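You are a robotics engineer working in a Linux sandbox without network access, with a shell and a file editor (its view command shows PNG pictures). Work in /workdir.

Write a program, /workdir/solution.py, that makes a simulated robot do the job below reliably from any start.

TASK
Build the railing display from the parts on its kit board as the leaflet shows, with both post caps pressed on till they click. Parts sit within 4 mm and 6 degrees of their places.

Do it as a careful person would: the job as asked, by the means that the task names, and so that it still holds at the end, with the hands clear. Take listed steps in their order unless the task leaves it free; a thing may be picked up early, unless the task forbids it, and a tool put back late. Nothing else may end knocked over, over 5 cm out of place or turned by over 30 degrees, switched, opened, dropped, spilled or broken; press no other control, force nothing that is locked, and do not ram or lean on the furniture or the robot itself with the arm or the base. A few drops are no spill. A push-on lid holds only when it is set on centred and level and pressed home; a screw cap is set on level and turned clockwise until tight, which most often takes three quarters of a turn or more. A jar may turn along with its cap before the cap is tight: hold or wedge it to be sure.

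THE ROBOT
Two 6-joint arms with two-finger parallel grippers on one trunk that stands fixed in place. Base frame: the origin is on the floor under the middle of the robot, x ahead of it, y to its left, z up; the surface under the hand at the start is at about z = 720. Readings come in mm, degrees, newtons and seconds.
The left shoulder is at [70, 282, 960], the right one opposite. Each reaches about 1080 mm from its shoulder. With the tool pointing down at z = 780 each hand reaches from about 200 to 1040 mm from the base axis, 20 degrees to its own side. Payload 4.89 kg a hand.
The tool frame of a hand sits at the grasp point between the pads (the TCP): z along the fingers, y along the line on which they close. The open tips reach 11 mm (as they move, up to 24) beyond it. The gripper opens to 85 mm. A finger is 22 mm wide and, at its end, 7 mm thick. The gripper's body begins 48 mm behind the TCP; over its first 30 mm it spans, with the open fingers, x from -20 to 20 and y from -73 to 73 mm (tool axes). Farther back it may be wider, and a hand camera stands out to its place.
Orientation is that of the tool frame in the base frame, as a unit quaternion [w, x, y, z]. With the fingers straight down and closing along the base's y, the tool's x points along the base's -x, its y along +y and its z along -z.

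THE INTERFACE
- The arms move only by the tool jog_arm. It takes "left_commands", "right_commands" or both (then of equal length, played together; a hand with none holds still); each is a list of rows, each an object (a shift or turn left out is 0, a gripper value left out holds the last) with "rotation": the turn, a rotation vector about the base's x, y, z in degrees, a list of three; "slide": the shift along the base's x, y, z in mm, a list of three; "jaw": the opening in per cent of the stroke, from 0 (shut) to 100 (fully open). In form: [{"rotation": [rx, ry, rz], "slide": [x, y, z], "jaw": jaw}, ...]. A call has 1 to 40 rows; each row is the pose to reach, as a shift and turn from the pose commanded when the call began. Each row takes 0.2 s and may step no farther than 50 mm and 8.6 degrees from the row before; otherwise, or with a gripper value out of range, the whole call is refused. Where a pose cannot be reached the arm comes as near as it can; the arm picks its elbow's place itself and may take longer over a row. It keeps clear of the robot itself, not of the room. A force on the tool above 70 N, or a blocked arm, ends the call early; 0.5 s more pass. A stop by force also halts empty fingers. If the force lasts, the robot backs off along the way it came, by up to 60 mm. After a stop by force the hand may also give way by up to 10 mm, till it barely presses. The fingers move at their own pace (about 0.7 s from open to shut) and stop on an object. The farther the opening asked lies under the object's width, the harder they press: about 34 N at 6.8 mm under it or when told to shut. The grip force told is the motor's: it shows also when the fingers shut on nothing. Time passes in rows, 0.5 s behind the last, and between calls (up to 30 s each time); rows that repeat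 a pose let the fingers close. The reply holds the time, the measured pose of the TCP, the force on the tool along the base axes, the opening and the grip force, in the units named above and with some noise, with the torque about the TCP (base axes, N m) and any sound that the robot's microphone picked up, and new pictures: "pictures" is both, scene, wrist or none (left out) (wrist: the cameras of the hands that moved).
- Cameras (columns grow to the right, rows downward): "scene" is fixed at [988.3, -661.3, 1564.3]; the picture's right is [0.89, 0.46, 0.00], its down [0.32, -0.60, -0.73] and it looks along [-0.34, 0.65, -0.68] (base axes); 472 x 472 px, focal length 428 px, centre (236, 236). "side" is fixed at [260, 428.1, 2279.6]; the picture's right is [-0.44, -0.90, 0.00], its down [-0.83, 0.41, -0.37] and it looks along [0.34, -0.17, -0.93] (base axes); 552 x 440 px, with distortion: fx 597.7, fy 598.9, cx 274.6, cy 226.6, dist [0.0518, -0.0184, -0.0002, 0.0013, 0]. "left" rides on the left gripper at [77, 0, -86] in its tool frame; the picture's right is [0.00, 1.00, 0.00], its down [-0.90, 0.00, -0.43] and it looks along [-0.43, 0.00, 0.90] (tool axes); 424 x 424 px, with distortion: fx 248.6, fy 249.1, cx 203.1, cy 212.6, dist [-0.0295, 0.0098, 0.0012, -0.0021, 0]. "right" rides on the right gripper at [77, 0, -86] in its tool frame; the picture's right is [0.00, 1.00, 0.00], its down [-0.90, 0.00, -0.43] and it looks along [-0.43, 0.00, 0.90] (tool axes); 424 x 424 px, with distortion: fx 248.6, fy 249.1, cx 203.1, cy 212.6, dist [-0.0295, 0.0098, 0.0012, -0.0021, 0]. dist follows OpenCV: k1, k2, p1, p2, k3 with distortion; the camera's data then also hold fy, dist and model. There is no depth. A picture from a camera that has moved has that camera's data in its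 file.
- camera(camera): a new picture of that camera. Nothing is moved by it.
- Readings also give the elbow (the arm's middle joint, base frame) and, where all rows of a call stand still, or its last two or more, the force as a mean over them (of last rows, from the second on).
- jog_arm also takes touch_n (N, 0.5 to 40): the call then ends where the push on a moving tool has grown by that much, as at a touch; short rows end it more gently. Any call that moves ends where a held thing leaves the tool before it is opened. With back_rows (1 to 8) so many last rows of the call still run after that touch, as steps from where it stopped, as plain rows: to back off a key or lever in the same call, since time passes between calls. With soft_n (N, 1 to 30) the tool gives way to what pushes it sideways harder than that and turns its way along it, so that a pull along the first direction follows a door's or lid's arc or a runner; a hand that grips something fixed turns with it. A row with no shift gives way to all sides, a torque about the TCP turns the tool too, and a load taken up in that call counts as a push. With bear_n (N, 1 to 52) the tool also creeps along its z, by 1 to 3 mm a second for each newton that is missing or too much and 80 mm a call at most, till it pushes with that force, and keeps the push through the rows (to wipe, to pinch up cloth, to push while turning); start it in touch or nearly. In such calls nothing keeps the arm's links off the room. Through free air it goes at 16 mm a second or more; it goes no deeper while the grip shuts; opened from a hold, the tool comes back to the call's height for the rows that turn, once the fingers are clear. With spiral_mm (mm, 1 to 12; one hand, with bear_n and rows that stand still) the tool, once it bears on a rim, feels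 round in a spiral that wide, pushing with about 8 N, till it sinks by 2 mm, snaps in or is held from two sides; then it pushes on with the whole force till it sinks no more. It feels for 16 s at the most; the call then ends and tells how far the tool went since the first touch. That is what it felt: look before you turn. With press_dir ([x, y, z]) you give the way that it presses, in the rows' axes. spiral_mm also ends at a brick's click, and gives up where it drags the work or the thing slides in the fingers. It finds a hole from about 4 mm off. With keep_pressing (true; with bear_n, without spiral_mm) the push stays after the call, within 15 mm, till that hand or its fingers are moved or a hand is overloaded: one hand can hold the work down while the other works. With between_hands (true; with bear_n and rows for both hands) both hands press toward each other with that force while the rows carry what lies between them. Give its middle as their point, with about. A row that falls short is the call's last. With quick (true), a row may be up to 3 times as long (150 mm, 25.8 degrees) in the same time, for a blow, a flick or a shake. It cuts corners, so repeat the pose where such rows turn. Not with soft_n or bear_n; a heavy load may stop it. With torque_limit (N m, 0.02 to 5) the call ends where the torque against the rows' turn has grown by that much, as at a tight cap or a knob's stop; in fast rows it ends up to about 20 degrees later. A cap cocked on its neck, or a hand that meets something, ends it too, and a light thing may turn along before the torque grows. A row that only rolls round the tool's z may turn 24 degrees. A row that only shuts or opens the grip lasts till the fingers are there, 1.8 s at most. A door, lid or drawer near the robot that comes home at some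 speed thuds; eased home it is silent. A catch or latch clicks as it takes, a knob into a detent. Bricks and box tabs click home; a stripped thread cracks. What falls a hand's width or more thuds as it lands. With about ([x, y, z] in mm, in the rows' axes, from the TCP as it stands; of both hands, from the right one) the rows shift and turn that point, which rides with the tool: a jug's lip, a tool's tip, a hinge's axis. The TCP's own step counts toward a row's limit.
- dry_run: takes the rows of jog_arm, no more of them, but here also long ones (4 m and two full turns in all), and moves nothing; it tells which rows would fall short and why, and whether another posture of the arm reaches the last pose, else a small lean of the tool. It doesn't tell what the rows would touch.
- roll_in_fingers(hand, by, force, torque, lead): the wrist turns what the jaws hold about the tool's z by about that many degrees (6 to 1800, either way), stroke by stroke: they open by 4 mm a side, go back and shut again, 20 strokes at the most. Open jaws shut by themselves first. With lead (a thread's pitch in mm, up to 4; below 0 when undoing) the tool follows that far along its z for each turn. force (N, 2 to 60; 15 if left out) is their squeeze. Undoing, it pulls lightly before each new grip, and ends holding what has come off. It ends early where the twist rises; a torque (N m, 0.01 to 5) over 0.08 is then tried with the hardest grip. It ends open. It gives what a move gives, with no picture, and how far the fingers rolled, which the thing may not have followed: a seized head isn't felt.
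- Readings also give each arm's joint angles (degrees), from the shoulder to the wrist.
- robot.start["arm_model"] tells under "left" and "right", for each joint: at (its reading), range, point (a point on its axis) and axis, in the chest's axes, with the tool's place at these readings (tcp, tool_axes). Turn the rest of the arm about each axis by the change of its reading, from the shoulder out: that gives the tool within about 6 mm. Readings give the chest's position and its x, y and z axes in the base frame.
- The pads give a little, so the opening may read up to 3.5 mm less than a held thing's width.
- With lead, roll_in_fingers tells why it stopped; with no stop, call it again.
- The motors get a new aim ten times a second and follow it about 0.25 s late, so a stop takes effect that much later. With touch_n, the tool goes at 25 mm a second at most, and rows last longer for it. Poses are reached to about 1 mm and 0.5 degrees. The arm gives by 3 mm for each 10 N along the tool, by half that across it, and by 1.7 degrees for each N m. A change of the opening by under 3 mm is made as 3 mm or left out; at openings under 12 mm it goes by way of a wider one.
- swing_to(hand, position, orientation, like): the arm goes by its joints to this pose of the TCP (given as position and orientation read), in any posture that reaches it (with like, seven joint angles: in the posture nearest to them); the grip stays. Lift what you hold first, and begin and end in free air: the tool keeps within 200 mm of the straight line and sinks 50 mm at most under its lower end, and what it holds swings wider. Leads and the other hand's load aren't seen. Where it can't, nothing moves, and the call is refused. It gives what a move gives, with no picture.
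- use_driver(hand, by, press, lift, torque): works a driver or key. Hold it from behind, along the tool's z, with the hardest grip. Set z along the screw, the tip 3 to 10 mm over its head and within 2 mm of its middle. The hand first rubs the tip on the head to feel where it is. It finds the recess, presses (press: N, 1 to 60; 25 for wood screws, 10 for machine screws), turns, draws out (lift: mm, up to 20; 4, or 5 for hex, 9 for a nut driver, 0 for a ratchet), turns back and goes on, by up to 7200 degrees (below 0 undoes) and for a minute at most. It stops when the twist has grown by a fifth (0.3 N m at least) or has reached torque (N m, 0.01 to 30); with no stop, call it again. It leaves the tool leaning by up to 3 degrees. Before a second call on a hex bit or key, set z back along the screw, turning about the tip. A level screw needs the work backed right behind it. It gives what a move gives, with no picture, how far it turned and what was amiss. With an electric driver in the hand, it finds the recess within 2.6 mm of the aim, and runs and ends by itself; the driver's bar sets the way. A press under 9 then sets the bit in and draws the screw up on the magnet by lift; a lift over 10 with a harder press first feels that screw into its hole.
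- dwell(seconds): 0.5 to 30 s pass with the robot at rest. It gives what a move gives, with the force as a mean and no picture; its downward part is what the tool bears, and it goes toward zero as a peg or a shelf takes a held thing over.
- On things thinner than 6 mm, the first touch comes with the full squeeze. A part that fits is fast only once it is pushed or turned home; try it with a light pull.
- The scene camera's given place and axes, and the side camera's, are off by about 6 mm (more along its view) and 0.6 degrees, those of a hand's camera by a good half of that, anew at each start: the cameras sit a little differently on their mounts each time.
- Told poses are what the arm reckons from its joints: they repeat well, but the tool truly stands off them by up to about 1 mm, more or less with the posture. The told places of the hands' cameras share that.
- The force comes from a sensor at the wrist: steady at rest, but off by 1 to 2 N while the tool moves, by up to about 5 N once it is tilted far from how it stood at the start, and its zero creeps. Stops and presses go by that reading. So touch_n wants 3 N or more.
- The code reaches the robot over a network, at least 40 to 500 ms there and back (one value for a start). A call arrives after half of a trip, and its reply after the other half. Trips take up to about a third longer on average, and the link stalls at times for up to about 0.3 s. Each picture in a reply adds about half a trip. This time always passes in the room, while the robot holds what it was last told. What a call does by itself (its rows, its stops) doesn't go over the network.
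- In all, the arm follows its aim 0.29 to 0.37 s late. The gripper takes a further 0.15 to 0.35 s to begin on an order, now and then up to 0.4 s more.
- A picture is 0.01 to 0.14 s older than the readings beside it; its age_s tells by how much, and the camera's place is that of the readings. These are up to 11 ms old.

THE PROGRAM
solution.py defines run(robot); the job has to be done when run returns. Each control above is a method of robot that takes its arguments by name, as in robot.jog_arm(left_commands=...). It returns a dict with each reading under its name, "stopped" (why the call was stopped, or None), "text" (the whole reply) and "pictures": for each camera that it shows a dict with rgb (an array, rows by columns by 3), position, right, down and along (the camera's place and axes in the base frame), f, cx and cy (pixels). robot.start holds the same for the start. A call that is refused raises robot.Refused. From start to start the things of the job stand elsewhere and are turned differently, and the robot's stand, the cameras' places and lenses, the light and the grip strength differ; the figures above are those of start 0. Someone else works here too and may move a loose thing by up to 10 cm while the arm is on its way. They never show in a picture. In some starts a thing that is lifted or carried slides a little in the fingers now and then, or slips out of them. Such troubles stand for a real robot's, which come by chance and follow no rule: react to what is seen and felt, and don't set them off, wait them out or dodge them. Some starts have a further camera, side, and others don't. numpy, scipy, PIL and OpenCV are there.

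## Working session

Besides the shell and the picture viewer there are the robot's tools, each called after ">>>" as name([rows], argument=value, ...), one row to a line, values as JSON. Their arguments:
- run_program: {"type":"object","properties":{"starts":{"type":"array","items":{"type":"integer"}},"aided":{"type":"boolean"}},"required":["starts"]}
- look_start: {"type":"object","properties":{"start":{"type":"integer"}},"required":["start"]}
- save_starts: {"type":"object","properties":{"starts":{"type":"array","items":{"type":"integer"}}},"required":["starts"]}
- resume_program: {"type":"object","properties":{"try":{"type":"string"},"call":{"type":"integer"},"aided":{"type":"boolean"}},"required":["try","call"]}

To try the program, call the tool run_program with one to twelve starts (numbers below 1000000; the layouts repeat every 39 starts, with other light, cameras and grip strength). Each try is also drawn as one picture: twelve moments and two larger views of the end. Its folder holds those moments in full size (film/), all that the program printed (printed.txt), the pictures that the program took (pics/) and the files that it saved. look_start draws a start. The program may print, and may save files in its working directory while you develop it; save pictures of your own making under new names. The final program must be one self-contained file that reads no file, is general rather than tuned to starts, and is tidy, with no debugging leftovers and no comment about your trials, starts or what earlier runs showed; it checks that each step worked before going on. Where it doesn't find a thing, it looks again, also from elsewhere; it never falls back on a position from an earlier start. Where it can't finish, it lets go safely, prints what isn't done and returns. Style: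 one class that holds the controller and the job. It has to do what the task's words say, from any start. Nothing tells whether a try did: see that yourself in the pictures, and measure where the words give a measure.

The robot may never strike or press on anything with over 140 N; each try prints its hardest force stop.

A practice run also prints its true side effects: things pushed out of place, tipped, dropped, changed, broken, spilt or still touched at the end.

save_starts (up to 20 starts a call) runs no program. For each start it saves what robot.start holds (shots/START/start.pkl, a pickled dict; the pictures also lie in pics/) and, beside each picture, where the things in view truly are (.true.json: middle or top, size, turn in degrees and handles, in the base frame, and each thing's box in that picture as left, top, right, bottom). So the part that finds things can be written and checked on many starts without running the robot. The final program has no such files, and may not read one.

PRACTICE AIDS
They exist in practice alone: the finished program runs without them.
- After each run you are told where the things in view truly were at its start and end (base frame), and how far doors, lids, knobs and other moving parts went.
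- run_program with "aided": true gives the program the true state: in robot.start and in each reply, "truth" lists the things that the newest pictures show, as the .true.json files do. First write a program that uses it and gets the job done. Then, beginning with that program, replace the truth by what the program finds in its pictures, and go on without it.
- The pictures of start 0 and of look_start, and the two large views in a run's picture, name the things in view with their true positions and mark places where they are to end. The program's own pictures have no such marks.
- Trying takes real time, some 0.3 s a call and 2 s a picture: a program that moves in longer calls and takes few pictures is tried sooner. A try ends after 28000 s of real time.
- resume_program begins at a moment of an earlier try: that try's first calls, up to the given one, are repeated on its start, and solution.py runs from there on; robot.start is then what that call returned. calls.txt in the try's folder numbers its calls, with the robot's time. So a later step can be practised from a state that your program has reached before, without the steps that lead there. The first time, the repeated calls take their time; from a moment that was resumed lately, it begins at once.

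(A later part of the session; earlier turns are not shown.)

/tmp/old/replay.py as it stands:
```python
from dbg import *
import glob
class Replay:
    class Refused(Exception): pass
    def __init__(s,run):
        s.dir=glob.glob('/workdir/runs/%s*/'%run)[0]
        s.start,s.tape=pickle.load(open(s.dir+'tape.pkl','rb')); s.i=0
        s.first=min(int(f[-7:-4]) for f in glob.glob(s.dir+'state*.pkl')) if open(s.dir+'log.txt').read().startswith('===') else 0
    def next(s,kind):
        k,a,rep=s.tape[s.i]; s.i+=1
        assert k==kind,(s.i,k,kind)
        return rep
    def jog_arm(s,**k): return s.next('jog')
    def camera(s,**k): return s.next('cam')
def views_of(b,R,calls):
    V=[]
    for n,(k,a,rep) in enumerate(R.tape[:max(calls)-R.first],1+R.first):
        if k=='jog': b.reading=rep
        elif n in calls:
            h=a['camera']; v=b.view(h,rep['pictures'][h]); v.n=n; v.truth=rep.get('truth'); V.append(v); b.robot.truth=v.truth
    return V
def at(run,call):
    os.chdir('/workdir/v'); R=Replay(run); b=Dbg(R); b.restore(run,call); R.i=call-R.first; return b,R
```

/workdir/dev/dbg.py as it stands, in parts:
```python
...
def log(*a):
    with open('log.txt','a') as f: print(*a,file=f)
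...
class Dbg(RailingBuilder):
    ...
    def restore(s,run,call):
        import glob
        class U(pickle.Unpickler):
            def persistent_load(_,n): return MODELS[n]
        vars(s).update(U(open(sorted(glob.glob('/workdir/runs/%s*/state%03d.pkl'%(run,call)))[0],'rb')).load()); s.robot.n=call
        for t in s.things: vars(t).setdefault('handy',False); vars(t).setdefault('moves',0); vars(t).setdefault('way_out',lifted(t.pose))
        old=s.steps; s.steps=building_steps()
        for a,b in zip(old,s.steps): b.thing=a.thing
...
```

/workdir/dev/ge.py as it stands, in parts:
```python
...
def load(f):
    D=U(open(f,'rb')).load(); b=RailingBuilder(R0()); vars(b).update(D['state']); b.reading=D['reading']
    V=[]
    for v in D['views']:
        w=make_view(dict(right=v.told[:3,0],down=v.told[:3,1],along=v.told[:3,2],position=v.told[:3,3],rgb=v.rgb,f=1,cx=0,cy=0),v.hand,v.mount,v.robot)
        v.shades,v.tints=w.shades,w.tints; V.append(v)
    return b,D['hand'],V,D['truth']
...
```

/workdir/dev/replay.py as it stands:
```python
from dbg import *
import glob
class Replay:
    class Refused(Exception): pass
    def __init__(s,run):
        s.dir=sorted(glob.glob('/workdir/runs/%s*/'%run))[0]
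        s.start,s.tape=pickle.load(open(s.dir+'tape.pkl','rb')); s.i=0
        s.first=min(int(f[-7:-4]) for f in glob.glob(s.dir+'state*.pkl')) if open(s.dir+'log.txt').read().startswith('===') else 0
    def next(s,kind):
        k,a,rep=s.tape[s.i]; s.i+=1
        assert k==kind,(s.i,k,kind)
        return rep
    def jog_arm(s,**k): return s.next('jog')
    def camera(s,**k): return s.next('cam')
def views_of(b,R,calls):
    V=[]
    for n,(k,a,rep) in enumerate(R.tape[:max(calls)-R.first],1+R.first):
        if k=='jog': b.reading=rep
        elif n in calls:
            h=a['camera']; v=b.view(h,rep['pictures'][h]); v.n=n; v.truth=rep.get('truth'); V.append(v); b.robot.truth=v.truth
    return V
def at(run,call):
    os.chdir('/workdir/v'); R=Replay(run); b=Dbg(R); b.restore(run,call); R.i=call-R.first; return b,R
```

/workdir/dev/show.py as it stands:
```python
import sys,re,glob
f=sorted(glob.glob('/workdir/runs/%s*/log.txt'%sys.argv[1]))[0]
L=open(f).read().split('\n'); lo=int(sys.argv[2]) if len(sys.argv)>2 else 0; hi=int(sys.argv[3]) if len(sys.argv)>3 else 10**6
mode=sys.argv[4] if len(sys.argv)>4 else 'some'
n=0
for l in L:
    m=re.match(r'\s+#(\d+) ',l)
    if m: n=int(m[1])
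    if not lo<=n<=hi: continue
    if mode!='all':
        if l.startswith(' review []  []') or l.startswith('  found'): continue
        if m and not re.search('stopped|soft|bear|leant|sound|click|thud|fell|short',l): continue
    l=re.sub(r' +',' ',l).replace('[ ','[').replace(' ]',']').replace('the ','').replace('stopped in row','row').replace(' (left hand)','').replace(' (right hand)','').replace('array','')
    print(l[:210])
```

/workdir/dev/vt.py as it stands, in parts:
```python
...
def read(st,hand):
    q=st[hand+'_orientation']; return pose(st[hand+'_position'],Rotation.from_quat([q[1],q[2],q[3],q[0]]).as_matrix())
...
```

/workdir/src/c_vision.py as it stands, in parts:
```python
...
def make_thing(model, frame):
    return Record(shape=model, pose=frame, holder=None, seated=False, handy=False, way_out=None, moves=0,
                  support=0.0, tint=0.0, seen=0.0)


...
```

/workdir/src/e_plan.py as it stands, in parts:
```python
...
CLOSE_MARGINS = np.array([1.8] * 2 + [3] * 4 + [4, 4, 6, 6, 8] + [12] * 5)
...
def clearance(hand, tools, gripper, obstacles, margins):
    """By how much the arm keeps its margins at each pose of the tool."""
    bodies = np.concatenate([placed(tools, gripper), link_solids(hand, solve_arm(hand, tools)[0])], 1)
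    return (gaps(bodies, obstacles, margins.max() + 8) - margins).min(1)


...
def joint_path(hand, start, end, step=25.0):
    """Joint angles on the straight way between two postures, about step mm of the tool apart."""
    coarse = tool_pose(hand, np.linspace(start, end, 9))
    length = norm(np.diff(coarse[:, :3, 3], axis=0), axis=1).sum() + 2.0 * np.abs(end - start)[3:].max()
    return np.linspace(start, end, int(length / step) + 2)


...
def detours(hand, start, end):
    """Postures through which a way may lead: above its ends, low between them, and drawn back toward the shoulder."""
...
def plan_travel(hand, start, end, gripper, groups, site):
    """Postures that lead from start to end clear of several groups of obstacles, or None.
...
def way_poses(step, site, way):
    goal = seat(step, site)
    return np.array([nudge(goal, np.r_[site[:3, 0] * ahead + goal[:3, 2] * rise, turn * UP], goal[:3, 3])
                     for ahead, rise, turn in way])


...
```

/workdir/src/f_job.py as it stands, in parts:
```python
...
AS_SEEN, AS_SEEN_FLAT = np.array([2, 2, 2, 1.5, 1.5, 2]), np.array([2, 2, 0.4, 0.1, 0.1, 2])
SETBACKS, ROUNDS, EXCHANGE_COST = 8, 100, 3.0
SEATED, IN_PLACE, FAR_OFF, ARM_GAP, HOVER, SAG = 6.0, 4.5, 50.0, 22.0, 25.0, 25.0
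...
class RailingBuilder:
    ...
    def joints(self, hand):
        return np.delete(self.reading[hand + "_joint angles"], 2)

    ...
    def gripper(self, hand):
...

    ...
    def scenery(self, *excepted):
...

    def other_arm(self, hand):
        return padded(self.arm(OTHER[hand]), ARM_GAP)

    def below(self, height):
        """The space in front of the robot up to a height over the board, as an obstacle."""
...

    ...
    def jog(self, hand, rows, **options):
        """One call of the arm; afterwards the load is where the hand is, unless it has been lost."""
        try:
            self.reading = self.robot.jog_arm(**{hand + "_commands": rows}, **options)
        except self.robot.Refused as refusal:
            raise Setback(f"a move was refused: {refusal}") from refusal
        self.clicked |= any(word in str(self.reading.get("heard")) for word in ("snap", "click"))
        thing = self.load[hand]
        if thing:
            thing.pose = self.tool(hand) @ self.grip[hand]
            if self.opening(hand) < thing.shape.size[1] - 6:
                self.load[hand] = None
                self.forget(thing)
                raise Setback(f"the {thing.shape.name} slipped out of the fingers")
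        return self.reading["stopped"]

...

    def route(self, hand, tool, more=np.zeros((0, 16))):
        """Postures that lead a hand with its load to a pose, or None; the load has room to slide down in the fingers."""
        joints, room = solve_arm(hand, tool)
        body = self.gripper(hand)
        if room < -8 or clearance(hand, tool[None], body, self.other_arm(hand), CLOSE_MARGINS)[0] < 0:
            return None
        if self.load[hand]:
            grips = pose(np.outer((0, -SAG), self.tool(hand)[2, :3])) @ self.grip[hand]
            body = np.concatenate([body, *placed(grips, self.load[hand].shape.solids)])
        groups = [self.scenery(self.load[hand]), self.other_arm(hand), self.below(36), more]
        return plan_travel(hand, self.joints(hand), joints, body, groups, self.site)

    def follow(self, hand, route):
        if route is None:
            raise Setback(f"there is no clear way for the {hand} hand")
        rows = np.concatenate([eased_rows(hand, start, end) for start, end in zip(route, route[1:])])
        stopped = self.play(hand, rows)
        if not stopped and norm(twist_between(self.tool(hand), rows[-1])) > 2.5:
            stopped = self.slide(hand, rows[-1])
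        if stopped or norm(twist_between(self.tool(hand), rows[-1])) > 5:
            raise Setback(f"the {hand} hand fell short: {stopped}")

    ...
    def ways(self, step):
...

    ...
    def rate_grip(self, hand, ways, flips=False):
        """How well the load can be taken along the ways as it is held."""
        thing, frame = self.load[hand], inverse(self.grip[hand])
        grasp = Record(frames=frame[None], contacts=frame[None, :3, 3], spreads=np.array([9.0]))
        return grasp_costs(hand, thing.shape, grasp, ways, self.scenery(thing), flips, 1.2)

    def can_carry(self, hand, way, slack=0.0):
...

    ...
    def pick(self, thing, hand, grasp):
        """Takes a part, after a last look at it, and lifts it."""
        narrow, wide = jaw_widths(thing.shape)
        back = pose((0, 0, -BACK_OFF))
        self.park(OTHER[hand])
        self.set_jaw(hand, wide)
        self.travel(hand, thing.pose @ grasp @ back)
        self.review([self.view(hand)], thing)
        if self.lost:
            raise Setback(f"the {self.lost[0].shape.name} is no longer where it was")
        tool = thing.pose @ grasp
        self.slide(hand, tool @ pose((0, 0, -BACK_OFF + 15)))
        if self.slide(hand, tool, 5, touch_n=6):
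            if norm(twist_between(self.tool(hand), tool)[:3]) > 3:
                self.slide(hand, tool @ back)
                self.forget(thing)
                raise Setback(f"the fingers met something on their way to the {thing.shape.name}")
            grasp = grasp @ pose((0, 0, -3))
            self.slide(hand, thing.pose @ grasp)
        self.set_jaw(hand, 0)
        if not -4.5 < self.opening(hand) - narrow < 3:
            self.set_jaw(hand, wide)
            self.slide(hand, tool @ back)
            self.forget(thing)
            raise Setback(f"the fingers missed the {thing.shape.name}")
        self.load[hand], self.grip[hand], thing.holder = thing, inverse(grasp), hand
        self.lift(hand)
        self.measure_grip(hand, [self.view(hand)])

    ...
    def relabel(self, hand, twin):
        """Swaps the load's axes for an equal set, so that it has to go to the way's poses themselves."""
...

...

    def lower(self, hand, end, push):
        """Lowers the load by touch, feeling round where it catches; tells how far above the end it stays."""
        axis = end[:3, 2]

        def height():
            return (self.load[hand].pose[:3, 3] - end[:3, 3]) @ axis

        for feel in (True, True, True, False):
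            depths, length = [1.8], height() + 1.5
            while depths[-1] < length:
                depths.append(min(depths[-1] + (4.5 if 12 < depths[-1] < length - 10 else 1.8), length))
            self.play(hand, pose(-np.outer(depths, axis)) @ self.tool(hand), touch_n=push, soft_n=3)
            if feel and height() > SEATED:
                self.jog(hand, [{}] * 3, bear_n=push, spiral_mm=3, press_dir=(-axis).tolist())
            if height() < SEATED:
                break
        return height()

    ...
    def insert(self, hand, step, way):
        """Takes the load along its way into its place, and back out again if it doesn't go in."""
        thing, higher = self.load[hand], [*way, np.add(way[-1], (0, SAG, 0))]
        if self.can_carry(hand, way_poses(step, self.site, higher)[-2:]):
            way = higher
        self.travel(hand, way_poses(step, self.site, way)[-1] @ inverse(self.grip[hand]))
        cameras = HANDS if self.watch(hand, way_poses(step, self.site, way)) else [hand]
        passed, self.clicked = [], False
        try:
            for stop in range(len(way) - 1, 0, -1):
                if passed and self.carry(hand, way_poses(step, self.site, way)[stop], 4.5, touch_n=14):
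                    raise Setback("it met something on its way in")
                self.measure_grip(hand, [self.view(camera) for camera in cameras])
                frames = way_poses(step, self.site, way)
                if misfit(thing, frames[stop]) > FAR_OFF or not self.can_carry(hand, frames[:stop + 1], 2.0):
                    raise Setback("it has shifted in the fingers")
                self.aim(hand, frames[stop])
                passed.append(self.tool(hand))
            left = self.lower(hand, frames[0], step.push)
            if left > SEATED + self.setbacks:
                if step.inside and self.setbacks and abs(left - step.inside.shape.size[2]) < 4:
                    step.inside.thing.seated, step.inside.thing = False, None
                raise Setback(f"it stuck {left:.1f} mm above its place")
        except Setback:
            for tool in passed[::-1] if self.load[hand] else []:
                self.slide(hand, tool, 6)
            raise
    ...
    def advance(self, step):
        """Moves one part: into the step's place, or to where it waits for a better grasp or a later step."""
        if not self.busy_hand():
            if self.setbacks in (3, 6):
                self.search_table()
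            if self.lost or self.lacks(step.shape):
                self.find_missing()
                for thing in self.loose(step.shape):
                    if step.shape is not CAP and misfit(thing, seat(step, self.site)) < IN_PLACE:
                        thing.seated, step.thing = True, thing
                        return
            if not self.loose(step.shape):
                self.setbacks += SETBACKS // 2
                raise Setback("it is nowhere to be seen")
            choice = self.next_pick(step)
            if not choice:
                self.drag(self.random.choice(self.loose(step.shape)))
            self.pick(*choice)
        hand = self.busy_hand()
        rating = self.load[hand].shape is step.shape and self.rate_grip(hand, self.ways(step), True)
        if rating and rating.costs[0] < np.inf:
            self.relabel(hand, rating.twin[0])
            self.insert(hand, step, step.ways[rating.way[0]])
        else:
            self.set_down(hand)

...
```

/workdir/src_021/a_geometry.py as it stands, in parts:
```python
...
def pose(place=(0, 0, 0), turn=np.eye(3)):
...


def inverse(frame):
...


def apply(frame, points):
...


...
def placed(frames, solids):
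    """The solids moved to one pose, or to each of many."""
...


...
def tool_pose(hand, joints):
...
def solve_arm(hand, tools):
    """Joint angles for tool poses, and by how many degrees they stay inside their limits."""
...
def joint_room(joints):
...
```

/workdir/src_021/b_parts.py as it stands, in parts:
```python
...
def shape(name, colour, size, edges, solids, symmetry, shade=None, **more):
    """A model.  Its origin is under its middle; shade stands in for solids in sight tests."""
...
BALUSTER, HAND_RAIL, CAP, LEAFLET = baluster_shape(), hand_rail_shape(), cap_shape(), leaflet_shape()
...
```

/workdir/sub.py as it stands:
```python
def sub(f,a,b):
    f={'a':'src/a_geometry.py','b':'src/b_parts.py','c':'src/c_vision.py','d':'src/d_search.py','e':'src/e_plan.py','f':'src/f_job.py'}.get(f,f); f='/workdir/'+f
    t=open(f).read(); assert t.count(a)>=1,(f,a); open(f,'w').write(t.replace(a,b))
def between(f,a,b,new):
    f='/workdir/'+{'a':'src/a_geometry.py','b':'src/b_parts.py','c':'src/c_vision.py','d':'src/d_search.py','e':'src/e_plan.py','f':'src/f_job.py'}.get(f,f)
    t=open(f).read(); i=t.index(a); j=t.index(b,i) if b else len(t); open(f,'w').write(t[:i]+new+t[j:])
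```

```bash
cd /workdir/dev && python show.py 026_start36 95 128 all | cut -c1-200; echo ------; ls ../runs/026_start3/state*; grep -n "PRINT\|PICK\|SETDOWN\|route" ../runs/026_start3/log.txt | cut -c1-200 | head -30; echo -----; grep -n "askew" -B22 -A25 ../runs/026_start33/log.txt | grep -v " #[0-9]* t" | cut -c1-190
```

```text
 #97 t214 r n22 p[479.9 -400.1 1149.8] f[-0.6 0.1 0.1] w85.1 
 #98 t215 l n1 jaw68 p[798. 14.2 842.2] f[0.9 0.7 0.7] w67.8 
 #99 t217 l n6 p[836.7 -90.8 988.5] f[0.8 1.1 0.8] w67.8 
 review [] []
 #101 t219 l n1 p[847.9 -92.8 977.9] f[1.4 0.4 1.] w67.8 
 #102 t222 l n11 touch6 p[885.3 -102.9 938.9] f[1.3 1.1 1.5] w67.8 
 #103 t224 l n1 jaw0 p[885.1 -103. 938.9] f[1.3 1.1 1.5] w56.0 
 #104 t226 l n5 p[885.6 -102. 984.] f[1.1 1.2 -1.3] w56.0 
 measure #105 sleeve at [29.2 -287.2 155.5] sup 0.68 tint 0.84 seen 121 vs truth [0.4 0.3 0.5] yaw 165.7/166 tilt 0.4/0 drift [0. -0.4 -0.1]
 grip change [-0.6 -0.2 0.1 -0.2 0.4 -0.]
 route left None cpu 4.1
 #106 t232 r n2 p[480.2 -400.1 1149.8] f[-0.1 -0.4 -0.4] w85.1 
 route left None cpu 3.8
PRINT sleeve: there is no clear way for left hand; trying again
=== STEP sleeve [0. 170. 28.] call 106 real 257 cpu 42
 route left None cpu 3.4
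 #107 t240 r n2 p[480.2 -399.8 1150.2] f[-0.3 -0.2 -0.5] w85.1 
 route left None cpu 3.6
PRINT sleeve: there is no clear way for left hand; trying again
=== STEP sleeve [0. 170. 28.] call 107 real 270 cpu 49
 route left None cpu 3.7
 #108 t249 r n2 p[479.5 -399.9 1150.2] f[0. -0.2 -0.8] w85.1 
 route left None cpu 3.8
PRINT sleeve: there is no clear way for left hand; trying again
=== STEP sleeve [0. 170. 28.] call 108 real 284 cpu 56
 route left None cpu 3.8
 #109 t258 r n2 p[480.4 -400.1 1150.2] f[-0.4 0.1 -1.1] w85.1 
 route left None cpu 3.7
PRINT sleeve: there is no clear way for left hand; trying again
=== STEP sleeve [0. 170. 28.] call 109 real 298 cpu 64
 route left None cpu 3.7
 #110 t266 r n2 p[479.5 -399.9 1149.9] f[-0.3 0.1 -0.9] w85.1 
 route left None cpu 3.8
PRINT sleeve: there is no clear way for left hand; trying again
=== STEP sleeve [0. 170. 28.] call 110 real 313 cpu 71
 route left None cpu 3.4
 #111 t275 r n2 p[480.6 -399.9 1149.8] f[-0.1 -0.1 -0.4] w85.1 
 route left None cpu 3.8
PRINT sleeve: there is no clear way for left hand; trying again
=== STEP sleeve [0. 170. 28.] call 111 real 326 cpu 78
 route left None cpu 3.6
 #112 t284 r n2 p[479.6 -399.6 1150.] f[-0.4 -0.6 -0.7] w85.1 
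 route left None cpu 3.8
PRINT sleeve: there is no clear way for left hand; trying again
=== STEP sleeve [0. 170. 28.] call 112 real 339 cpu 86
 route left None cpu 3.9
 #113 t293 r n2 p[480.2 -400.4 1150.1] f[-1.2 -0.2 -0.3] w85.1 
 route left None cpu 4.2
PRINT sleeve: there is no clear way for left hand; trying again
SETDOWN
 #114 t309 l n38 p[807. 498.3 983.6] f[0. -0.6 -1.6] w56.0 
 measure #115 sleeve at [-55.6 323.2 155.3] sup 0.67 tint 0.68 seen 121 vs truth [1.4 0.5 0.5] yaw -90.2/-90 tilt 0.3/0 drift [-0. 0. 0.]
 grip change [-0.1 -0.7 -0.4 -0. 0. -0.1]
 #116 t310 l n1 p[807.2 498.8 983.5] f[0.1 -0.3 -1.8] w56.0 
 #117 t312 l n1 p[807.4 499. 983.] f[0. -0.9 -2.1] w56.0 
 #118 t313 l n1 p[807.4 499.1 984.1] f[-0.3 -0.6 -2.1] w56.0 
 #119 t318 l n26 touch4 p[806.6 499.5 939.] f[0.1 0. 0.] w56.0 row 25: TOUCH 
 #120 t320 l n1 jaw68 p[806.6 499.5 939.] f[0.2 -0.3 0.] w68.5 
 #121 t322 l n6 p[806.7 449.4 988.3] f[0.3 -0.1 -0.7] w68.5 
 review [('sle', ([-0.5, 1.1, 0.1, -0.1, -0. , 0.1]))] []
 #123 t327 l n18 p[742.8 62.7 1130.3] f[0.3 1. 0.2] w68.5 
 #125 t332 l n20 p[520.4 450.3 1100.2] f[0.7 0.5 0.4] w68.5 
 #126 t339 r n29 p[693.2 183.4 1130.2] f[-1.8 0.3 0.7] w85.1 
 #128 t346 r n29 p[480. -400.3 1149.7] f[-0.1 -0.3 -0.6] w85.1 
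PRINT Not done: 2 x sleeve not put in; 1 x support not put in; 1 x bottom rail not put in; 1 x guide rail not put in; 5 x baluster not put in; 1 x hand rail not put in; 2 x cap not put in
END real 381 cpu 98

------
../runs/026_start3/state028.pkl
../runs/026_start3/state046.pkl
../runs/026_start3/state079.pkl
../runs/026_start3/state113.pkl
../runs/026_start3/state123.pkl
../runs/026_start3/state124.pkl
../runs/026_start3/state125.pkl
../runs/026_start3/state126.pkl
../runs/026_start3/state127.pkl
../runs/026_start3/state128.pkl
../runs/026_start3/state129.pkl
37:PICK left cap at [127.4 111.1  12.8] sup 0.71 tint 0.83 seen 511 vs truth [ 0.   1.8 -0.1] yaw 86.1/-94 tilt 18.8/19 grasp [ 0.   5.1 26.9] z [ 0.2 -0.  -1. ] x [-1.   0.1 -0.2]
48:SETDOWN
60:PICK left collar at [-44.  339.3   8. ] sup 0.90 tint 0.92 seen 342 vs truth [ 0.9  1.2 -0.5] yaw 61.6/-118 tilt 0.4/0 grasp [-30.1   0.   22.4] z [ 0.2  0.4 -0.9] x [-0.4 -0.8 -0.5]
95:PICK left collar at [-63.4 471.9   8.2] sup 0.85 tint 0.92 seen 394 vs truth [ 1.7  1.9 -0.2] yaw 42.9/-137 tilt 0.5/0 grasp [-30.1   0.   22.4] z [ 0.4  0.3 -0.9] x [-0.6 -0.6 -0.5]
131:PICK left sleeve at [  38.  -324.3  110.1] sup 0.87 tint 0.82 seen 1134 vs truth [ 0.4  1.  -0.3] yaw 122.4/123 tilt 0.1/0 grasp [  7.9   0.  207.9] z [ 0.4 -0.6 -0.7] x [-0.4  0.6 -0.7]
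142:  route left None cpu 2.3
144:  route left None cpu 2.5
145:PRINT sleeve: there is no clear way for the left hand; trying again
147:  route left None cpu 2.3
149:  route left None cpu 2.6
150:PRINT sleeve: there is no clear way for the left hand; trying again
152:  route left None cpu 2.5
154:  route left None cpu 2.6
155:PRINT sleeve: there is no clear way for the left hand; trying again
157:  route left None cpu 2.7
159:  route left None cpu 2.6
160:PRINT sleeve: there is no clear way for the left hand; trying again
162:  route left None cpu 2.8
164:  route left None cpu 2.5
165:PRINT sleeve: there is no clear way for the left hand; trying again
167:  route left None cpu 2.4
169:  route left None cpu 2.5
170:PRINT sleeve: there is no clear way for the left hand; trying again
172:  route left None cpu 2.5
174:  route left None cpu 2.5
175:PRINT sleeve: there is no clear way for the left hand; trying again
177:  route left None cpu 2.7
179:  route left None cpu 2.5
180:PRINT sleeve: there is no clear way for the left hand; trying again
181:SETDOWN
-----
323- measure #298 baluster at [ -1.9  45.7 331. ] sup 0.81 tint 0.92 seen 108 vs truth [-1.1 -0.3  0. ] yaw 0.0/-75 tilt 0.6/0 drift [0.1 0.2 0.1] [-0.6  0.1  0.3]
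324- grip change [ 0.8  0.7 -0.6  0.3  0.2 -0.1]
329- measure #304 baluster at [ -1.   47.3 304.3] sup 0.81 tint 0.94 seen 106 vs truth [-0.2  0.3  0.4] yaw 0.0/-75 tilt 0.8/1 drift [ 0.2 -0.   0.1] [-0.6  0.1  0.3]
330- grip change [-0.  -0.1  0.1 -0.2  0.   0.1]
337- measure #312 baluster at [ -0.6  47.7 175.7] sup 0.76 tint 0.88 seen 88 vs truth [-0.8  0.8 -0.3] yaw 0.1/-85 tilt 1.3/1 drift [ 0.1 -0.2  0.3] [-0.7  0.2  0.4]
340- measure #315 baluster at [ -0.7  47.7 175.8] sup 0.78 tint 0.85 seen 108 vs truth [-0.9  0.8 -0.2] yaw 0.1/-85 tilt 1.3/1 drift [ 0.1 -0.3  0.4] [-0.8  0.2  0.6] [0.5 0.4 0.1]
343- measure #318 baluster at [ -0.7  47.7 175.8] sup 0.79 tint 0.87 seen 143 vs truth [-0.9  0.8 -0.1] yaw 0.1/-85 tilt 1.3/1 drift [ 0.1 -0.3  0.5] [-0.8  0.2  0.6] [0.4 0.4 0.2] [-0.6  0.
344- inspect baluster misfit 25.0 [-0.4  0.8 24.7] views 4
345:PRINT baluster: it sits askew; trying again
346-=== STEP baluster [ 0. 47. 78.] call 318 real 576 cpu 53
347-PICK left baluster at [ -0.7  47.7 175.8] sup 0.79 tint 0.87 seen 143 vs truth [-0.9  0.8 -0.1] yaw 0.1/-85 tilt 1.3/1 grasp [ -2.9   2.9 156.4] z [ 0.2 -0.2 -1. ] x [ 0.7 -0.7  0.2]
352- review []  []
357- measure #328 baluster at [ -0.3  47.  342.9] sup 0.52 tint 0.81 seen 26 vs truth [-1.4 -0.1  2. ] yaw 0.2/-85 tilt 1.2/1 drift [ 0.6 -0.4  0.4]
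358- grip change [ 1.1  0.  -2.3 -0.1  0.2 -0. ]
363- measure #335 baluster at [ -2.3  48.9 327.9] sup 0.74 tint 0.82 seen 46 vs truth [-1.4 -0.1  1. ] yaw -0.0/20 tilt 0.5/0 drift [0.5 0.2 0.1] [-1.6  0.6 -0.3]
364- grip change [-0.5 -0.9  1.8  0.3 -0.2  0.1]
369- measure #341 baluster at [  0.4  49.1 305. ] sup 0.77 tint 0.85 seen 53 vs truth [-0.7  0.1  1. ] yaw -0.1/20 tilt 0.5/1 drift [ 0.5  0.4 -0. ] [-1.6  0.6 -0.1]
370- grip change [-0.   0.1  0.1 -0.2  0.1 -0. ]
```

```bash
cd /workdir/dev && python show.py 026_start33 298 345 all | cut -c1-180; cat > r1.py <<'E'
from replay import *
for run,call in (('026_start36',106),('026_start3',123)):
    b,R=at(run,call); b.save=lambda:None
    hand='left'; step=b.due(); th=b.load[hand]
    r=b.rate_grip(hand,b.ways(step),True); b.relabel(hand,r.twin[0]); way=step.ways[r.way[0]]
    higher=[*way,np.add(way[-1],(0,SAG,0))]; print('higher ok',b.can_carry(hand,way_poses(step,b.site,higher)[-2:]))
    for w in (way,higher):
        tool=way_poses(step,b.site,w)[-1]@inverse(b.grip[hand])
        J,room=solve_arm(hand,tool); print('start',b.joints(hand),joint_room(b.joints(hand)),'end',J,room)
        t=time.process_time(); print(b.route(hand,tool),time.process_time()-t)
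        print('detours',len(detours(hand,b.joints(hand),J)))
        P=joint_path(hand,b.joints(hand),J,60)
        print(np.array([apply(inverse(b.site),(t@b.grip[hand])[:3,3]) for t in tool_pose(hand,P)]))
E
python r1.py
```

```text
 #299 t732 l n1 p[808.8 330. 1143.5] f[1. -0.8 -1.6] w16.0 
 #300 t733 l n1 p[809.1 328.9 1143.7] f[0.3 -0.4 -1.5] w16.0 
 #301 t734 l n1 p[808.1 328.5 1144.5] f[0. 0.1 -2.1] w16.0 
 #302 t737 l n6 touch14 p[808.3 329.7 1118.3] f[0.4 0.2 -1.6] w16.0 
 measure #304 baluster at [-1. 47.3 304.3] sup 0.81 tint 0.94 seen 106 vs truth [-0.2 0.3 0.4] yaw 0.0/-75 tilt 0.8/1 drift [0.2 -0. 0.1] [-0.6 0.1 0.3]
 grip change [-0. -0.1 0.1 -0.2 0. 0.1]
 #305 t740 l n1 p[809. 329.7 1119.3] f[-0.1 -0.4 -1.4] w16.0 
 #306 t741 l n1 p[809.1 329.7 1119.1] f[0.1 -0.4 -1.8] w16.0 
 #307 t743 l n1 p[808.2 329.4 1118.] f[0.5 0.5 -1.9] w16.0 
 #308 t751 l n37 touch6.0 soft3 p[809.2 329.6 989.9] f[0.4 -0.6 -0.6] w15.5 row 37: TOUCH 
 #309 t753 l n1 jaw28 p[809.2 329.6 989.9] f[0.2 -0.3 -0.8] w27.2 
 #310 t756 l n6 p[791.2 332.2 1056.9] f[0.8 -1.2 -1.4] w27.5 
 measure #312 baluster at [-0.6 47.7 175.7] sup 0.76 tint 0.88 seen 88 vs truth [-0.8 0.8 -0.3] yaw 0.1/-85 tilt 1.3/1 drift [0.1 -0.2 0.3] [-0.7 0.2 0.4]
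 #313 t760 l n1 jaw85 p[791.2 332.1 1056.8] f[1.1 -1.2 -1.1] w85.2 
 #314 t764 l n18 p[813.1 374.2 1076.6] f[1.3 -1.6 -2.2] w85.2 
 measure #315 baluster at [-0.7 47.7 175.8] sup 0.78 tint 0.85 seen 108 vs truth [-0.9 0.8 -0.2] yaw 0.1/-85 tilt 1.3/1 drift [0.1 -0.3 0.4] [-0.8 0.2 0.6] [0.5 0.4 0.1]
 #316 t767 r n1 jaw85 p[733.3 192.6 1088.1] f[1.1 0.8 -1.] w85.2 
 #317 t769 r n4 p[793.2 257.4 1060.8] f[1.7 2.1 0.] w85.2 
 measure #318 baluster at [-0.7 47.7 175.8] sup 0.79 tint 0.87 seen 143 vs truth [-0.9 0.8 -0.1] yaw 0.1/-85 tilt 1.3/1 drift [0.1 -0.3 0.5] [-0.8 0.2 0.6] [0.4 0.4 0.2] [-0.6 0.7 
 inspect baluster misfit 25.0 [-0.4 0.8 24.7] views 4
PRINT baluster: it sits askew; trying again
=== STEP baluster [0. 47. 78.] call 318 real 576 cpu 53
PICK left baluster at [-0.7 47.7 175.8] sup 0.79 tint 0.87 seen 143 vs truth [-0.9 0.8 -0.1] yaw 0.1/-85 tilt 1.3/1 grasp [-2.9 2.9 156.4] z [0.2 -0.2 -1.] x [0.7 -0.7 0.2]
 #319 t780 r n34 p[480.1 -400.4 1149.6] f[0.1 -0.2 0.] w85.2 
 #320 t783 l n1 jaw28 p[813.1 374.2 1076.6] f[1.6 -0.9 -1.4] w27.5 
 #321 t792 l n40 p[797.9 345.6 1058.2] f[0.6 -0.7 -2.2] w27.5 
 #322 t795 l n10 p[796.8 343.5 1058.9] f[0.4 -0.4 -0.8] w27.5 
 review [] []
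 #324 t797 l n1 p[798.3 340. 1043.2] f[1. -0.3 -0.4] w27.5 
 #325 t801 l n11 touch6 p[809.3 332.2 990.6] f[0.6 -1. -0.6] w27.5 
 #326 t802 l n1 jaw0 p[809.3 332.3 990.5] f[0.7 -0.5 -1.1] w15.5 
 #327 t807 l n17 p[808.9 331.5 1155.] f[0.8 -0.2 -1.9] w15.5 
 measure #328 baluster at [-0.3 47. 342.9] sup 0.52 tint 0.81 seen 26 vs truth [-1.4 -0.1 2.] yaw 0.2/-85 tilt 1.2/1 drift [0.6 -0.4 0.4]
 grip change [1.1 0. -2.3 -0.1 0.2 -0.]
 #329 t817 l n40 p[809.6 329.7 1164.9] f[0.2 -0.3 -0.1] w15.5 
 #330 t822 l n18 p[809.4 327.9 1141.7] f[0.1 -0.8 -0.2] w15.5 
 #331 t832 r n40 p[684.2 289.7 958.2] f[-1.4 -0.3 -0.3] w85.2 
 #332 t833 r n3 p[686.7 330.6 943.6] f[-0.9 -0.4 -0.2] w85.2 
 measure #335 baluster at [-2.3 48.9 327.9] sup 0.74 tint 0.82 seen 46 vs truth [-1.4 -0.1 1.] yaw -0.0/20 tilt 0.5/0 drift [0.5 0.2 0.1] [-1.6 0.6 -0.3]
 grip change [-0.5 -0.9 1.8 0.3 -0.2 0.1]
 #336 t837 l n1 p[810.2 327.3 1144.2] f[0.2 -0.2 -0.8] w15.5 
 #337 t839 l n1 p[810.2 327.4 1144.2] f[0.4 0.4 -0.7] w15.5 
 #338 t840 l n1 p[810.2 327.4 1144.1] f[0.8 0.1 -1.] w15.5 
 #339 t843 l n6 touch14 p[811. 328.3 1119.] f[0.2 -0.2 -0.4] w15.5 
 measure #341 baluster at [0.4 49.1 305.] sup 0.77 tint 0.85 seen 53 vs truth [-0.7 0.1 1.] yaw -0.1/20 tilt 0.5/1 drift [0.5 0.4 -0.] [-1.6 0.6 -0.1]
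 grip change [-0. 0.1 0.1 -0.2 0.1 -0.]
 #342 t846 l n1 p[810.1 327.1 1119.5] f[0.3 -0.1 -0.2] w15.5 
 #343 t847 l n1 p[811.5 327.3 1119.2] f[0.8 -0.4 -0.5] w15.5 
 #344 t849 l n1 p[809.8 327.2 1118.6] f[0.2 -0.8 -0.6] w15.5 
 #345 t858 l n37 touch6.0 soft3 p[810.6 326.6 986.3] f[0.1 -0.9 -1.] w15.5 
higher ok False
start [ 26.6  56.9  49.  150.2  98.6   8.6] 33.0 end [  8.   53.7  28.1  74.1 134.9 101.1] 12.131037139943707
None 3.191791055
detours 89
[[  27.8 -287.    44.8]
 [  26.6 -251.6   43.8]
 [  25.4 -216.1   45.5]
 [  24.4 -179.9   49.5]
 [  23.7 -142.6   55.3]
 [  23.  -103.7   62.8]
 [  21.9  -62.8   71.9]
 [  20.1  -19.9   82.7]
 [  17.3   25.1   95.2]
 [  13.1   72.   109.8]
 [   7.4  120.4  126.7]
 [  -0.   170.   146. ]]
start [ 26.6  56.9  49.  150.2  98.6   8.6] 33.0 end [  8.   55.2  21.6  69.  134.9 101.1] 5.575151007241242
[[ 26.6  56.9  49.  150.2  98.6   8.6]
 [ 26.6  53.4  34.1 131.9  98.6   8.6]
 [ 20.4  48.4  34.1 105.5 113.6  46.9]
 [ 12.5  52.8  22.7  77.5 127.7  83.6]
 [  8.   55.2  21.6  69.  134.9 101.1]] 0.07962170099999977
detours 87
[[  27.8 -287.    44.8]
 [  27.7 -255.1   45.8]
 [  27.5 -222.9   49.2]
 [  27.4 -190.2   54.6]
 [  27.2 -156.4   61.6]
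 [  26.9 -121.3   70.1]
 [  26.2  -84.6   79.9]
 [  24.9  -46.2   91.1]
 [  22.7   -6.   103.7]
 [  19.2   36.   117.8]
 [  14.4   79.5  133.6]
 [   8.   124.3  151.3]
 [  -0.   170.   171. ]]
higher ok False
start [ 19.7  61.8  38.1 138.5  64.4 -28.7] 22.1 end [  7.8  54.6  26.2  72.5 134.6 101.1] 10.20683889916564
None 2.162569984
detours 81
[[  38.9 -323.9   47.8]
 [  26.  -286.6   41.7]
 [  13.2 -252.4   39.9]
 [   1.8 -220.4   41.3]
 [  -7.4 -189.9   44.8]
 [ -13.9 -159.6   49.9]
 [ -17.6 -128.5   55.9]
 [ -18.8  -95.3   62.7]
 [ -17.9  -59.4   70.4]
 [ -15.6  -19.9   79.6]
 [ -12.3   23.1   90.9]
 [  -8.4   69.6  105.2]
 [  -4.3  118.8  123.3]
 [   0.   170.   146. ]]
start [ 19.7  61.8  38.1 138.5  64.4 -28.7] 22.1 end [  7.8  56.4  19.   67.1 134.6 101.1] 3.001238568397632
[[ 19.7  61.8  38.1 138.5  64.4 -28.7]
 [ 19.7  61.   36.  135.6  64.4 -28.7]
 [ 18.1  40.9  45.  123.9  63.4 -30.1]
 [ 13.7  50.8  32.3  93.2 106.7  50.3]
 [ 11.1  52.9  28.8  82.3 120.6  76.1]
 [  8.2  43.2  21.2  55.8 134.6 101.5]
 [  7.8  56.4  19.   67.1 134.6 101.1]] 0.33593414799999977
detours 79
[[  38.9 -323.9   47.8]
 [  27.7 -289.5   43.8]
 [  16.5 -257.6   43.5]
 [   6.1 -227.7   46.1]
 [  -2.6 -199.2   50.8]
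 [  -9.1 -171.2   57. ]
 [ -13.3 -142.8   64.1]
 [ -15.4 -113.    71.9]
 [ -15.6  -81.    80.4]
 [ -14.4  -46.3   89.8]
 [ -12.2   -8.5  100.7]
 [  -9.4   32.4  113.6]
 [  -6.3   76.2  129.2]
 [  -3.2  122.3  148.1]
 [   0.   170.   171. ]]
```

```bash
cd /workdir && python - <<'E'
from sub import *
between('f','    def route(self','    def follow(self','''    def route(self, hand, tool, more=np.zeros((0, 16))):
        """Postures that lead a hand to a pose, or None; a load gets room to slide down in the fingers if that can be had."""
        joints, room = solve_arm(hand, tool)
        if room < -8 or clearance(hand, tool[None], self.gripper(hand), self.other_arm(hand), CLOSE_MARGINS)[0] < 0:
            return None
        groups = [self.scenery(self.load[hand]), self.other_arm(hand), self.below(36), more]
        for sags in ((0, SAG), (0,)) if self.load[hand] else ((),):
            loads = [placed(pose(-sag * self.tool(hand)[2, :3]) @ self.grip[hand], self.load[hand].shape.solids) for sag in sags]
            route = plan_travel(hand, self.joints(hand), joints, np.concatenate([self.gripper(hand), *loads]), groups, self.site)
            if route is not None:
                return route
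        return None

''')
sub('f','if self.can_carry(hand, way_poses(step, self.site, higher)[-2:]):','if self.can_carry(hand, way_poses(step, self.site, higher), HELD_SLACK):')
sub('f','self.scenery(thing), flips, 1.2)','self.scenery(thing), flips, HELD_SLACK)')
sub('f','SETBACKS, ROUNDS, EXCHANGE_COST = 8, 100, 3.0','SETBACKS, ROUNDS, EXCHANGE_COST, HELD_SLACK = 8, 100, 3.0, 1.2')
sub('f','''    def lower(self, hand, end, push):
        """Lowers the load by touch, feeling round where it catches; tells how far above the end it stays."""
        axis = end[:3, 2]
''','''    def lower(self, hand, step, end):
        """Lowers the load by touch, feeling round where it catches; tells how far above the end it stays."""
        axis, near = end[:3, 2], 2.5 if step.shape is BALUSTER else SEATED
''')
sub('f','touch_n=push, soft_n=3)','touch_n=step.push, soft_n=3)')
sub('f','''            if feel and height() > SEATED:
                self.jog(hand, [{}] * 3, bear_n=push, spiral_mm=3, press_dir=(-axis).tolist())
            if height() < SEATED:
''','''            if feel and height() > near:
                self.jog(hand, [{}] * 3, bear_n=step.push, spiral_mm=3, press_dir=(-axis).tolist())
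            if height() < SEATED:
''')
sub('f','self.lower(hand, frames[0], step.push)','self.lower(hand, step, frames[0])')
sub('f','''        self.load[hand], self.grip[hand], thing.holder = thing, inverse(grasp), hand
''','''        self.load[hand], self.grip[hand], thing.holder, thing.tries = thing, inverse(grasp), hand, 0
''')
sub('f','''        rating = self.load[hand].shape is step.shape and self.rate_grip(hand, self.ways(step), True)
        if rating and rating.costs[0] < np.inf:
''','''        thing = self.load[hand]
        rating = thing.shape is step.shape and thing.tries < 3 and self.rate_grip(hand, self.ways(step), True)
        if rating and rating.costs[0] < np.inf:
            thing.tries += 1
''')
sub('c','way_out=None, moves=0,','way_out=None, moves=0, tries=0,')
sub('dev/dbg.py',"vars(t).setdefault('moves',0);","vars(t).setdefault('moves',0); vars(t).setdefault('tries',0);")
E
cd dev && sed -i 's/higher)\[-2:\])/higher),1.2)/' r1.py && python r1.py | grep -v '^ *\[' ; cat > hs.py <<'E'
import re,glob,sys
# heights at which balusters ended
for f in sorted(glob.glob('/workdir/runs/02[456]*/log.txt')):
    L=open(f).read().split('=== STEP ')
    out=[]
    for s in L:
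        if s.startswith('baluster'):
            m=re.findall(r'touch6.0 soft3 p\[\s*\S+\s+\S+\s+(\S+)\s*\].*',s); t=re.findall(r'touch6.0 soft3.*',s)
            if t: out.append(('T' if 'TOUCH' in t[-1] else '')+('S' if 'spiral' in s else '')+m[-1].strip(']'))
    print(f.split('/')[3],out)
E
python hs.py
```

```text
higher ok True
start [ 26.6  56.9  49.  150.2  98.6   8.6] 33.0 end [  8.   53.7  28.1  74.1 134.9 101.1] 12.131037139943707
detours 89
start [ 26.6  56.9  49.  150.2  98.6   8.6] 33.0 end [  8.   55.2  21.6  69.  134.9 101.1] 5.575151007241242
detours 87
higher ok True
start [ 19.7  61.8  38.1 138.5  64.4 -28.7] 22.1 end [  7.8  54.6  26.2  72.5 134.6 101.1] 10.20683889916564
detours 81
start [ 19.7  61.8  38.1 138.5  64.4 -28.7] 22.1 end [  7.8  56.4  19.   67.1 134.6 101.1] 3.001238568397632
detours 79
024_start15 ['987.', '986.9', '983.7', '984.8', '984.3']
024_start16 ['985.1', '985.7', '987.', '987.9', '984.1']
024_start17 ['985.5', '985.4', '986.5', '986.2', '983.7']
024_start18 ['988.1', '985.6', '987.2', '987.1', '984.9']
024_start20 []
024_start21 ['986.', '985.6', '987.7', '987.9', '983.3']
024_start22 ['985.7', '987.5', '986.4', '984.7', '983.8']
024_start23 ['985.3', '986.6', '985.8', '986.7', '986.8']
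024_start24 ['987.1', '987.5', '984.6', '985.', '983.7']
024_start26 ['985.', '986.7', '986.9', '986.8', '983.2']
024_start27 ['987.2', '987.4', '984.3', '985.5', '983.8']
024_start9 []
025_start20 ['983.5', '984.3', '983.8', '984.3', '983.2']
025_start37 ['984.2', '984.8', '985.4', '986.1', '983.3']
026_start28 ['986.', '986.2', '985.3', '984.4', '984.2']
026_start29 ['985.9', '985.3', '987.9', '986.6', '983.2']
026_start3 []
026_start30 ['984.7', '985.2', '985.8', '986.4', '986.5']
026_start32 ['986.', '985.9', '986.4', '984.8', '985.1']
026_start33 ['985.', 'T989.9', '986.3', '985.6', '985.', '987.6']
026_start34 ['985.7', '986.4', '985.4', '987.9', '986.7']
026_start35 ['984.1', '985.1', '988.', '986.1', '982.7']
026_start36 []
026_start7 ['987.', '985.4', '986.7', '986.9', '984.8']
```

```bash
cd /workdir/dev && rm -f ../surv/8.pkl ../surv/1.pkl ../surv/37.pkl && (timeout 560 python sv.py 026_start28 026_start29 026_start30 026_start32 026_start34 025_start37 > /tmp/sv1.txt 2>&1 &) ; timeout 560 python sv.py 026_start35 026_start36 026_start3 026_start7 026_start33 017_start8; sleep 10; cat /tmp/sv1.txt; ls ../surv
```

```text
026_start35 missing [] cpu 27
026_start36 missing [] cpu 29
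026_start3 missing [] cpu 28
026_start7 missing [] cpu 45
026_start33 missing [] cpu 26
017_start8 missing [] cpu 33
026_start28 missing [] cpu 24
026_start29 missing [] cpu 27
026_start30 missing [] cpu 31
026_start32 missing [] cpu 43
026_start34 missing [] cpu 30
0.pkl
10.pkl
11.pkl
12.pkl
15.pkl
16.pkl
17.pkl
18.pkl
19.pkl
2.pkl
20.pkl
21.pkl
22.pkl
23.pkl
24.pkl
25.pkl
26.pkl
27.pkl
28.pkl
29.pkl
3.pkl
30.pkl
31.pkl
32.pkl
33.pkl
34.pkl
35.pkl
36.pkl
38.pkl
4.pkl
5.pkl
6.pkl
7.pkl
8.pkl
9.pkl
```

```bash
cd /workdir/dev && (timeout 570 python sim.py $(seq 0 2 38) > /tmp/sim1.txt 2>&1 &) ; timeout 570 python sim.py $(seq 1 2 38) > /tmp/sim2.txt 2>&1; sleep 5; cat /tmp/sim1.txt /tmp/sim2.txt | sort -n | sed 's/bal:l/b/g' | cut -c1-260
```

```text
0 [812 182] * col:l30 col:l29 sle:l60 sle:l60 sup:l29 bot:l0 gui:l0 b15 b15 b30 b30 b45 han:l14 cap:l0 cap:l15  t621 cpu27 
1 [863 233] col:l30 col:l30 sle:l45 sle:r45 sup:l30 bot:l0 gui:l0 b15 b30 b30 b45 b45 han:l15 cap:l0 cap:l15  t665 cpu24 
2 [813 182] * col:l15 col:l29 sle:l44 sle:r14>[-128 196 head]sle:l59>[-55 356 ly-60]sle:l15 sup:l15 bot:l0 gui:l1 b14 b15 b30 b30 b45 han:l14 cap:l0 cap:l15  t708 cpu46 
3 [863 183] * cap:l11>[52 292 up]col:l30 col:l30 sle:l45 sle:r45 sup:l15 bot:l0 gui:l14 b29 b30 b45 b45 b45 han:l15 cap:l0 cap:l14  t663 cpu24 
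4 [862 282] * col:l34 col:l29 sle:l44 sle:l45>[-43 307 up]sle:l15 sup:l14 bot:l0 gui:l0 b15 b15 b30 b30 b45 han:l14 cap:l0 cap:l15  t704 cpu33 
5 [813 232] * col:l29 col:l30 sle:l30 sle:l45 sup:l14 bot:l0 gui:l0 b14 b15 b15 b30 b30 han:l14 cap:l0 cap:l15  t649 cpu25 
6 [812 183] * col:l36 col:l29 sle:l29 sle:r30 sup:l14 bot:l0 gui:l1 b14 b15 b30 b30 b44 han:l12 cap:l0 cap:l14  t643 cpu27 
7 [812 182] * col:l29 col:l30 sle:l44>[-44 436 up]sle:l0 sle:r12 sup:l28 bot:l0 gui:l0 b14 b15 b30 b30 b45 han:l14 cap:l0 cap:l14  t661 cpu36 
8 [863 182] * col:l16 col:l30 sle:l60 sle:r13>[28 -363 ly89]sle:r14>[-140 115 up]sle:l30 sup:l14 bot:l0 gui:l14 b30 b30 b45 b45 b45 han:l14 cap:l0 cap:l15  t707 cpu36 
9 [813 182] * col:l30 col:l29 sle:l45 sle:r29 sup:l14 bot:l0 gui:l0 b14 b15 b30 b30 b45 han:l14 cap:l14 cap:l13  t634 cpu29 
10 [862 183] * col:l30 col:l30 sle:l44 sle:r29 sup:l15 bot:l0 gui:l14 b30 b30 b45 b45 b45 han:l15 cap:l0 cap:l30  t640 cpu24 
11 [813 181] * col:l29 col:l29 sle:l45 sle:l60 sup:l29 bot:l0 gui:l0 b15 b15 b30 b30 b45 han:l14 cap:l0 cap:l15  t634 cpu26 
12 [862 283] * col:l29 col:l29 sle:l44 sle:l44 sup:l14 bot:l0 gui:l0 b14 b15 b30 b30 b45 han:l14 cap:l0 cap:l26  t654 cpu25 
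13 [813 183] col:l30 col:l30 sle:l45 sle:r30 sup:l30 bot:l0 gui:l0 b15 b15 b30 b30 b45 han:l0 cap:l0 cap:l15  t656 cpu30 
14 [863 183] col:l30 col:l30 sle:r30>[40 -284 up]sle:l45 sle:r45 sup:l30 bot:l0 gui:l15 b30 b30 b45 b45 b45 han:l15 cap:l0 cap:l15  t664 cpu33 
15 [862 182] * col:l18 col:l0>[-43 292 up]col:l29 sle:l59 sle:l59>[-43 324 up]sle:l44 sup:l29 bot:l0 gui:l14 b29 b30 b45 b45 b45 han:l29 cap:l0 cap:l15  t714 cpu36 
16 [813 182] * col:l29 col:l30 sle:l45 sle:l60 sup:l14 bot:l0 gui:l0 b15 b15 b30 b30 b45 han:l13 cap:l0 cap:l18  t632 cpu31 
17 [813 181] * col:l30 col:l30 sle:l30 sle:r30 sup:l29 bot:l0 gui:l0 b15 b15 b30 b30 b45 han:l14 cap:l0 cap:l15  t622 cpu29 
18 [813 182] * col:l18 col:l0>[-92 435 up]col:l29 sle:l59 sle:l44 sup:l15 bot:l0 gui:l0 b15 b15 b30 b30 b45 han:l11 cap:l0 cap:l15  t652 cpu30 
19 [813 182] * col:l29 col:l30 sle:r30>[64 -379 up]sle:l44 sle:r27>[28 -363 ly89]sle:l29 sup:l14 bot:l0 gui:l0 b14 b15 b30 b30 b45 han:l14 cap:l0 cap:l15  t696 cpu44 
20 [913 232] * col:l18 col:l30 sle:l29 sle:l60 sup:l29 bot:l15 gui:l30 b44 b45 b45 b45 b45 han:l45 cap:l14 cap:l28  t674 cpu21 
21 [812 183] * col:l30 col:l29 sle:l29 sle:l44 sup:l16 bot:l0 gui:l0 b14 b14 b30 b30 b45 han:l14 cap:l0 cap:l20  t625 cpu30 
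22 [813 182] * col:l30 col:l29 sle:l30 sle:r29 sup:l15 bot:l0 gui:l0 b14 b15 b30 b30 b45 han:l14 cap:l1 cap:l15  t631 cpu29 
23 [812 232] * col:l29 col:l0>[-32 323 up]col:l29 sle:l44 sle:l45 sup:l14 bot:l0 gui:l1 b15 b15 b15 b30 b30 han:l0 cap:l0 cap:l14  t687 cpu34 
24 [864 182] * col:l30 col:l0>[-44 388 up]col:l29 sle:l44 sle:r30>[64 -316 up]sle:l44 sup:l15 bot:l0 gui:l14 b29 b30 b45 b45 b45 han:l14 cap:l0 cap:l14  t722 cpu32 
25 [812 232] * col:l29 col:l29 sle:l59 sle:r21 sup:l15 bot:l0 gui:l1 b15 b15 b15 b30 b29 han:l14 cap:l0 cap:l0  t653 cpu29 
26 [814 182] * col:l34 col:l29 sle:l45>[-56 291 up]sle:l0 sle:r7 sup:l15 bot:l0 gui:l0 b15 b15 b30 b30 b45 han:l15 cap:l0 cap:l13  t692 cpu40 
27 [862 183] * col:l50 col:l30 sle:l59 sle:r30 sup:l14 bot:l0 gui:l14 b29 b30 b45 b45 b45 han:l29 cap:l1 cap:l13  t645 cpu25 
28 [863 183] * col:l14 col:l30 sle:l44 sle:r29 sup:l28 bot:l0 gui:l15 b29 b30 b45 b45 b44 han:l14 cap:l1 cap:l13  t646 cpu24 
29 [812 182] * col:l29 col:l29 sle:l30 sle:r30 sup:l29 bot:l0 gui:l0 b15 b15 b30 b30 b45 han:l14 cap:l0 cap:l14  t622 cpu28 
30 [813 283] * col:l29 col:l29>[-56 307 up]col:l30 sle:l30 sle:r45 sup:l14 bot:l0 gui:l0 b14 b15 b15 b15 b30 han:l0 cap:l0 cap:l0  t664 cpu29 
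31 [813 183] * col:l29 col:l29 sle:l29 sle:r5 sup:l30 bot:l1 gui:l0 b14 b14 b30 b30 b45 han:l14 cap:l0 cap:l14  t645 cpu28 
32 [812 182] * col:l23 col:l30 sle:l45 sle:r8 sup:l14 bot:l0 gui:l0 b15 b15 b30 b30 b44 han:l0 cap:l0 cap:l15  t643 cpu29 
33 [812 283] * col:l28 col:l30 sle:l30 sle:l44 sup:l13 bot:l1 gui:l0 b14 b15 b15 b15 b30 han:l14 cap:l0 cap:l1  t659 cpu30 
```

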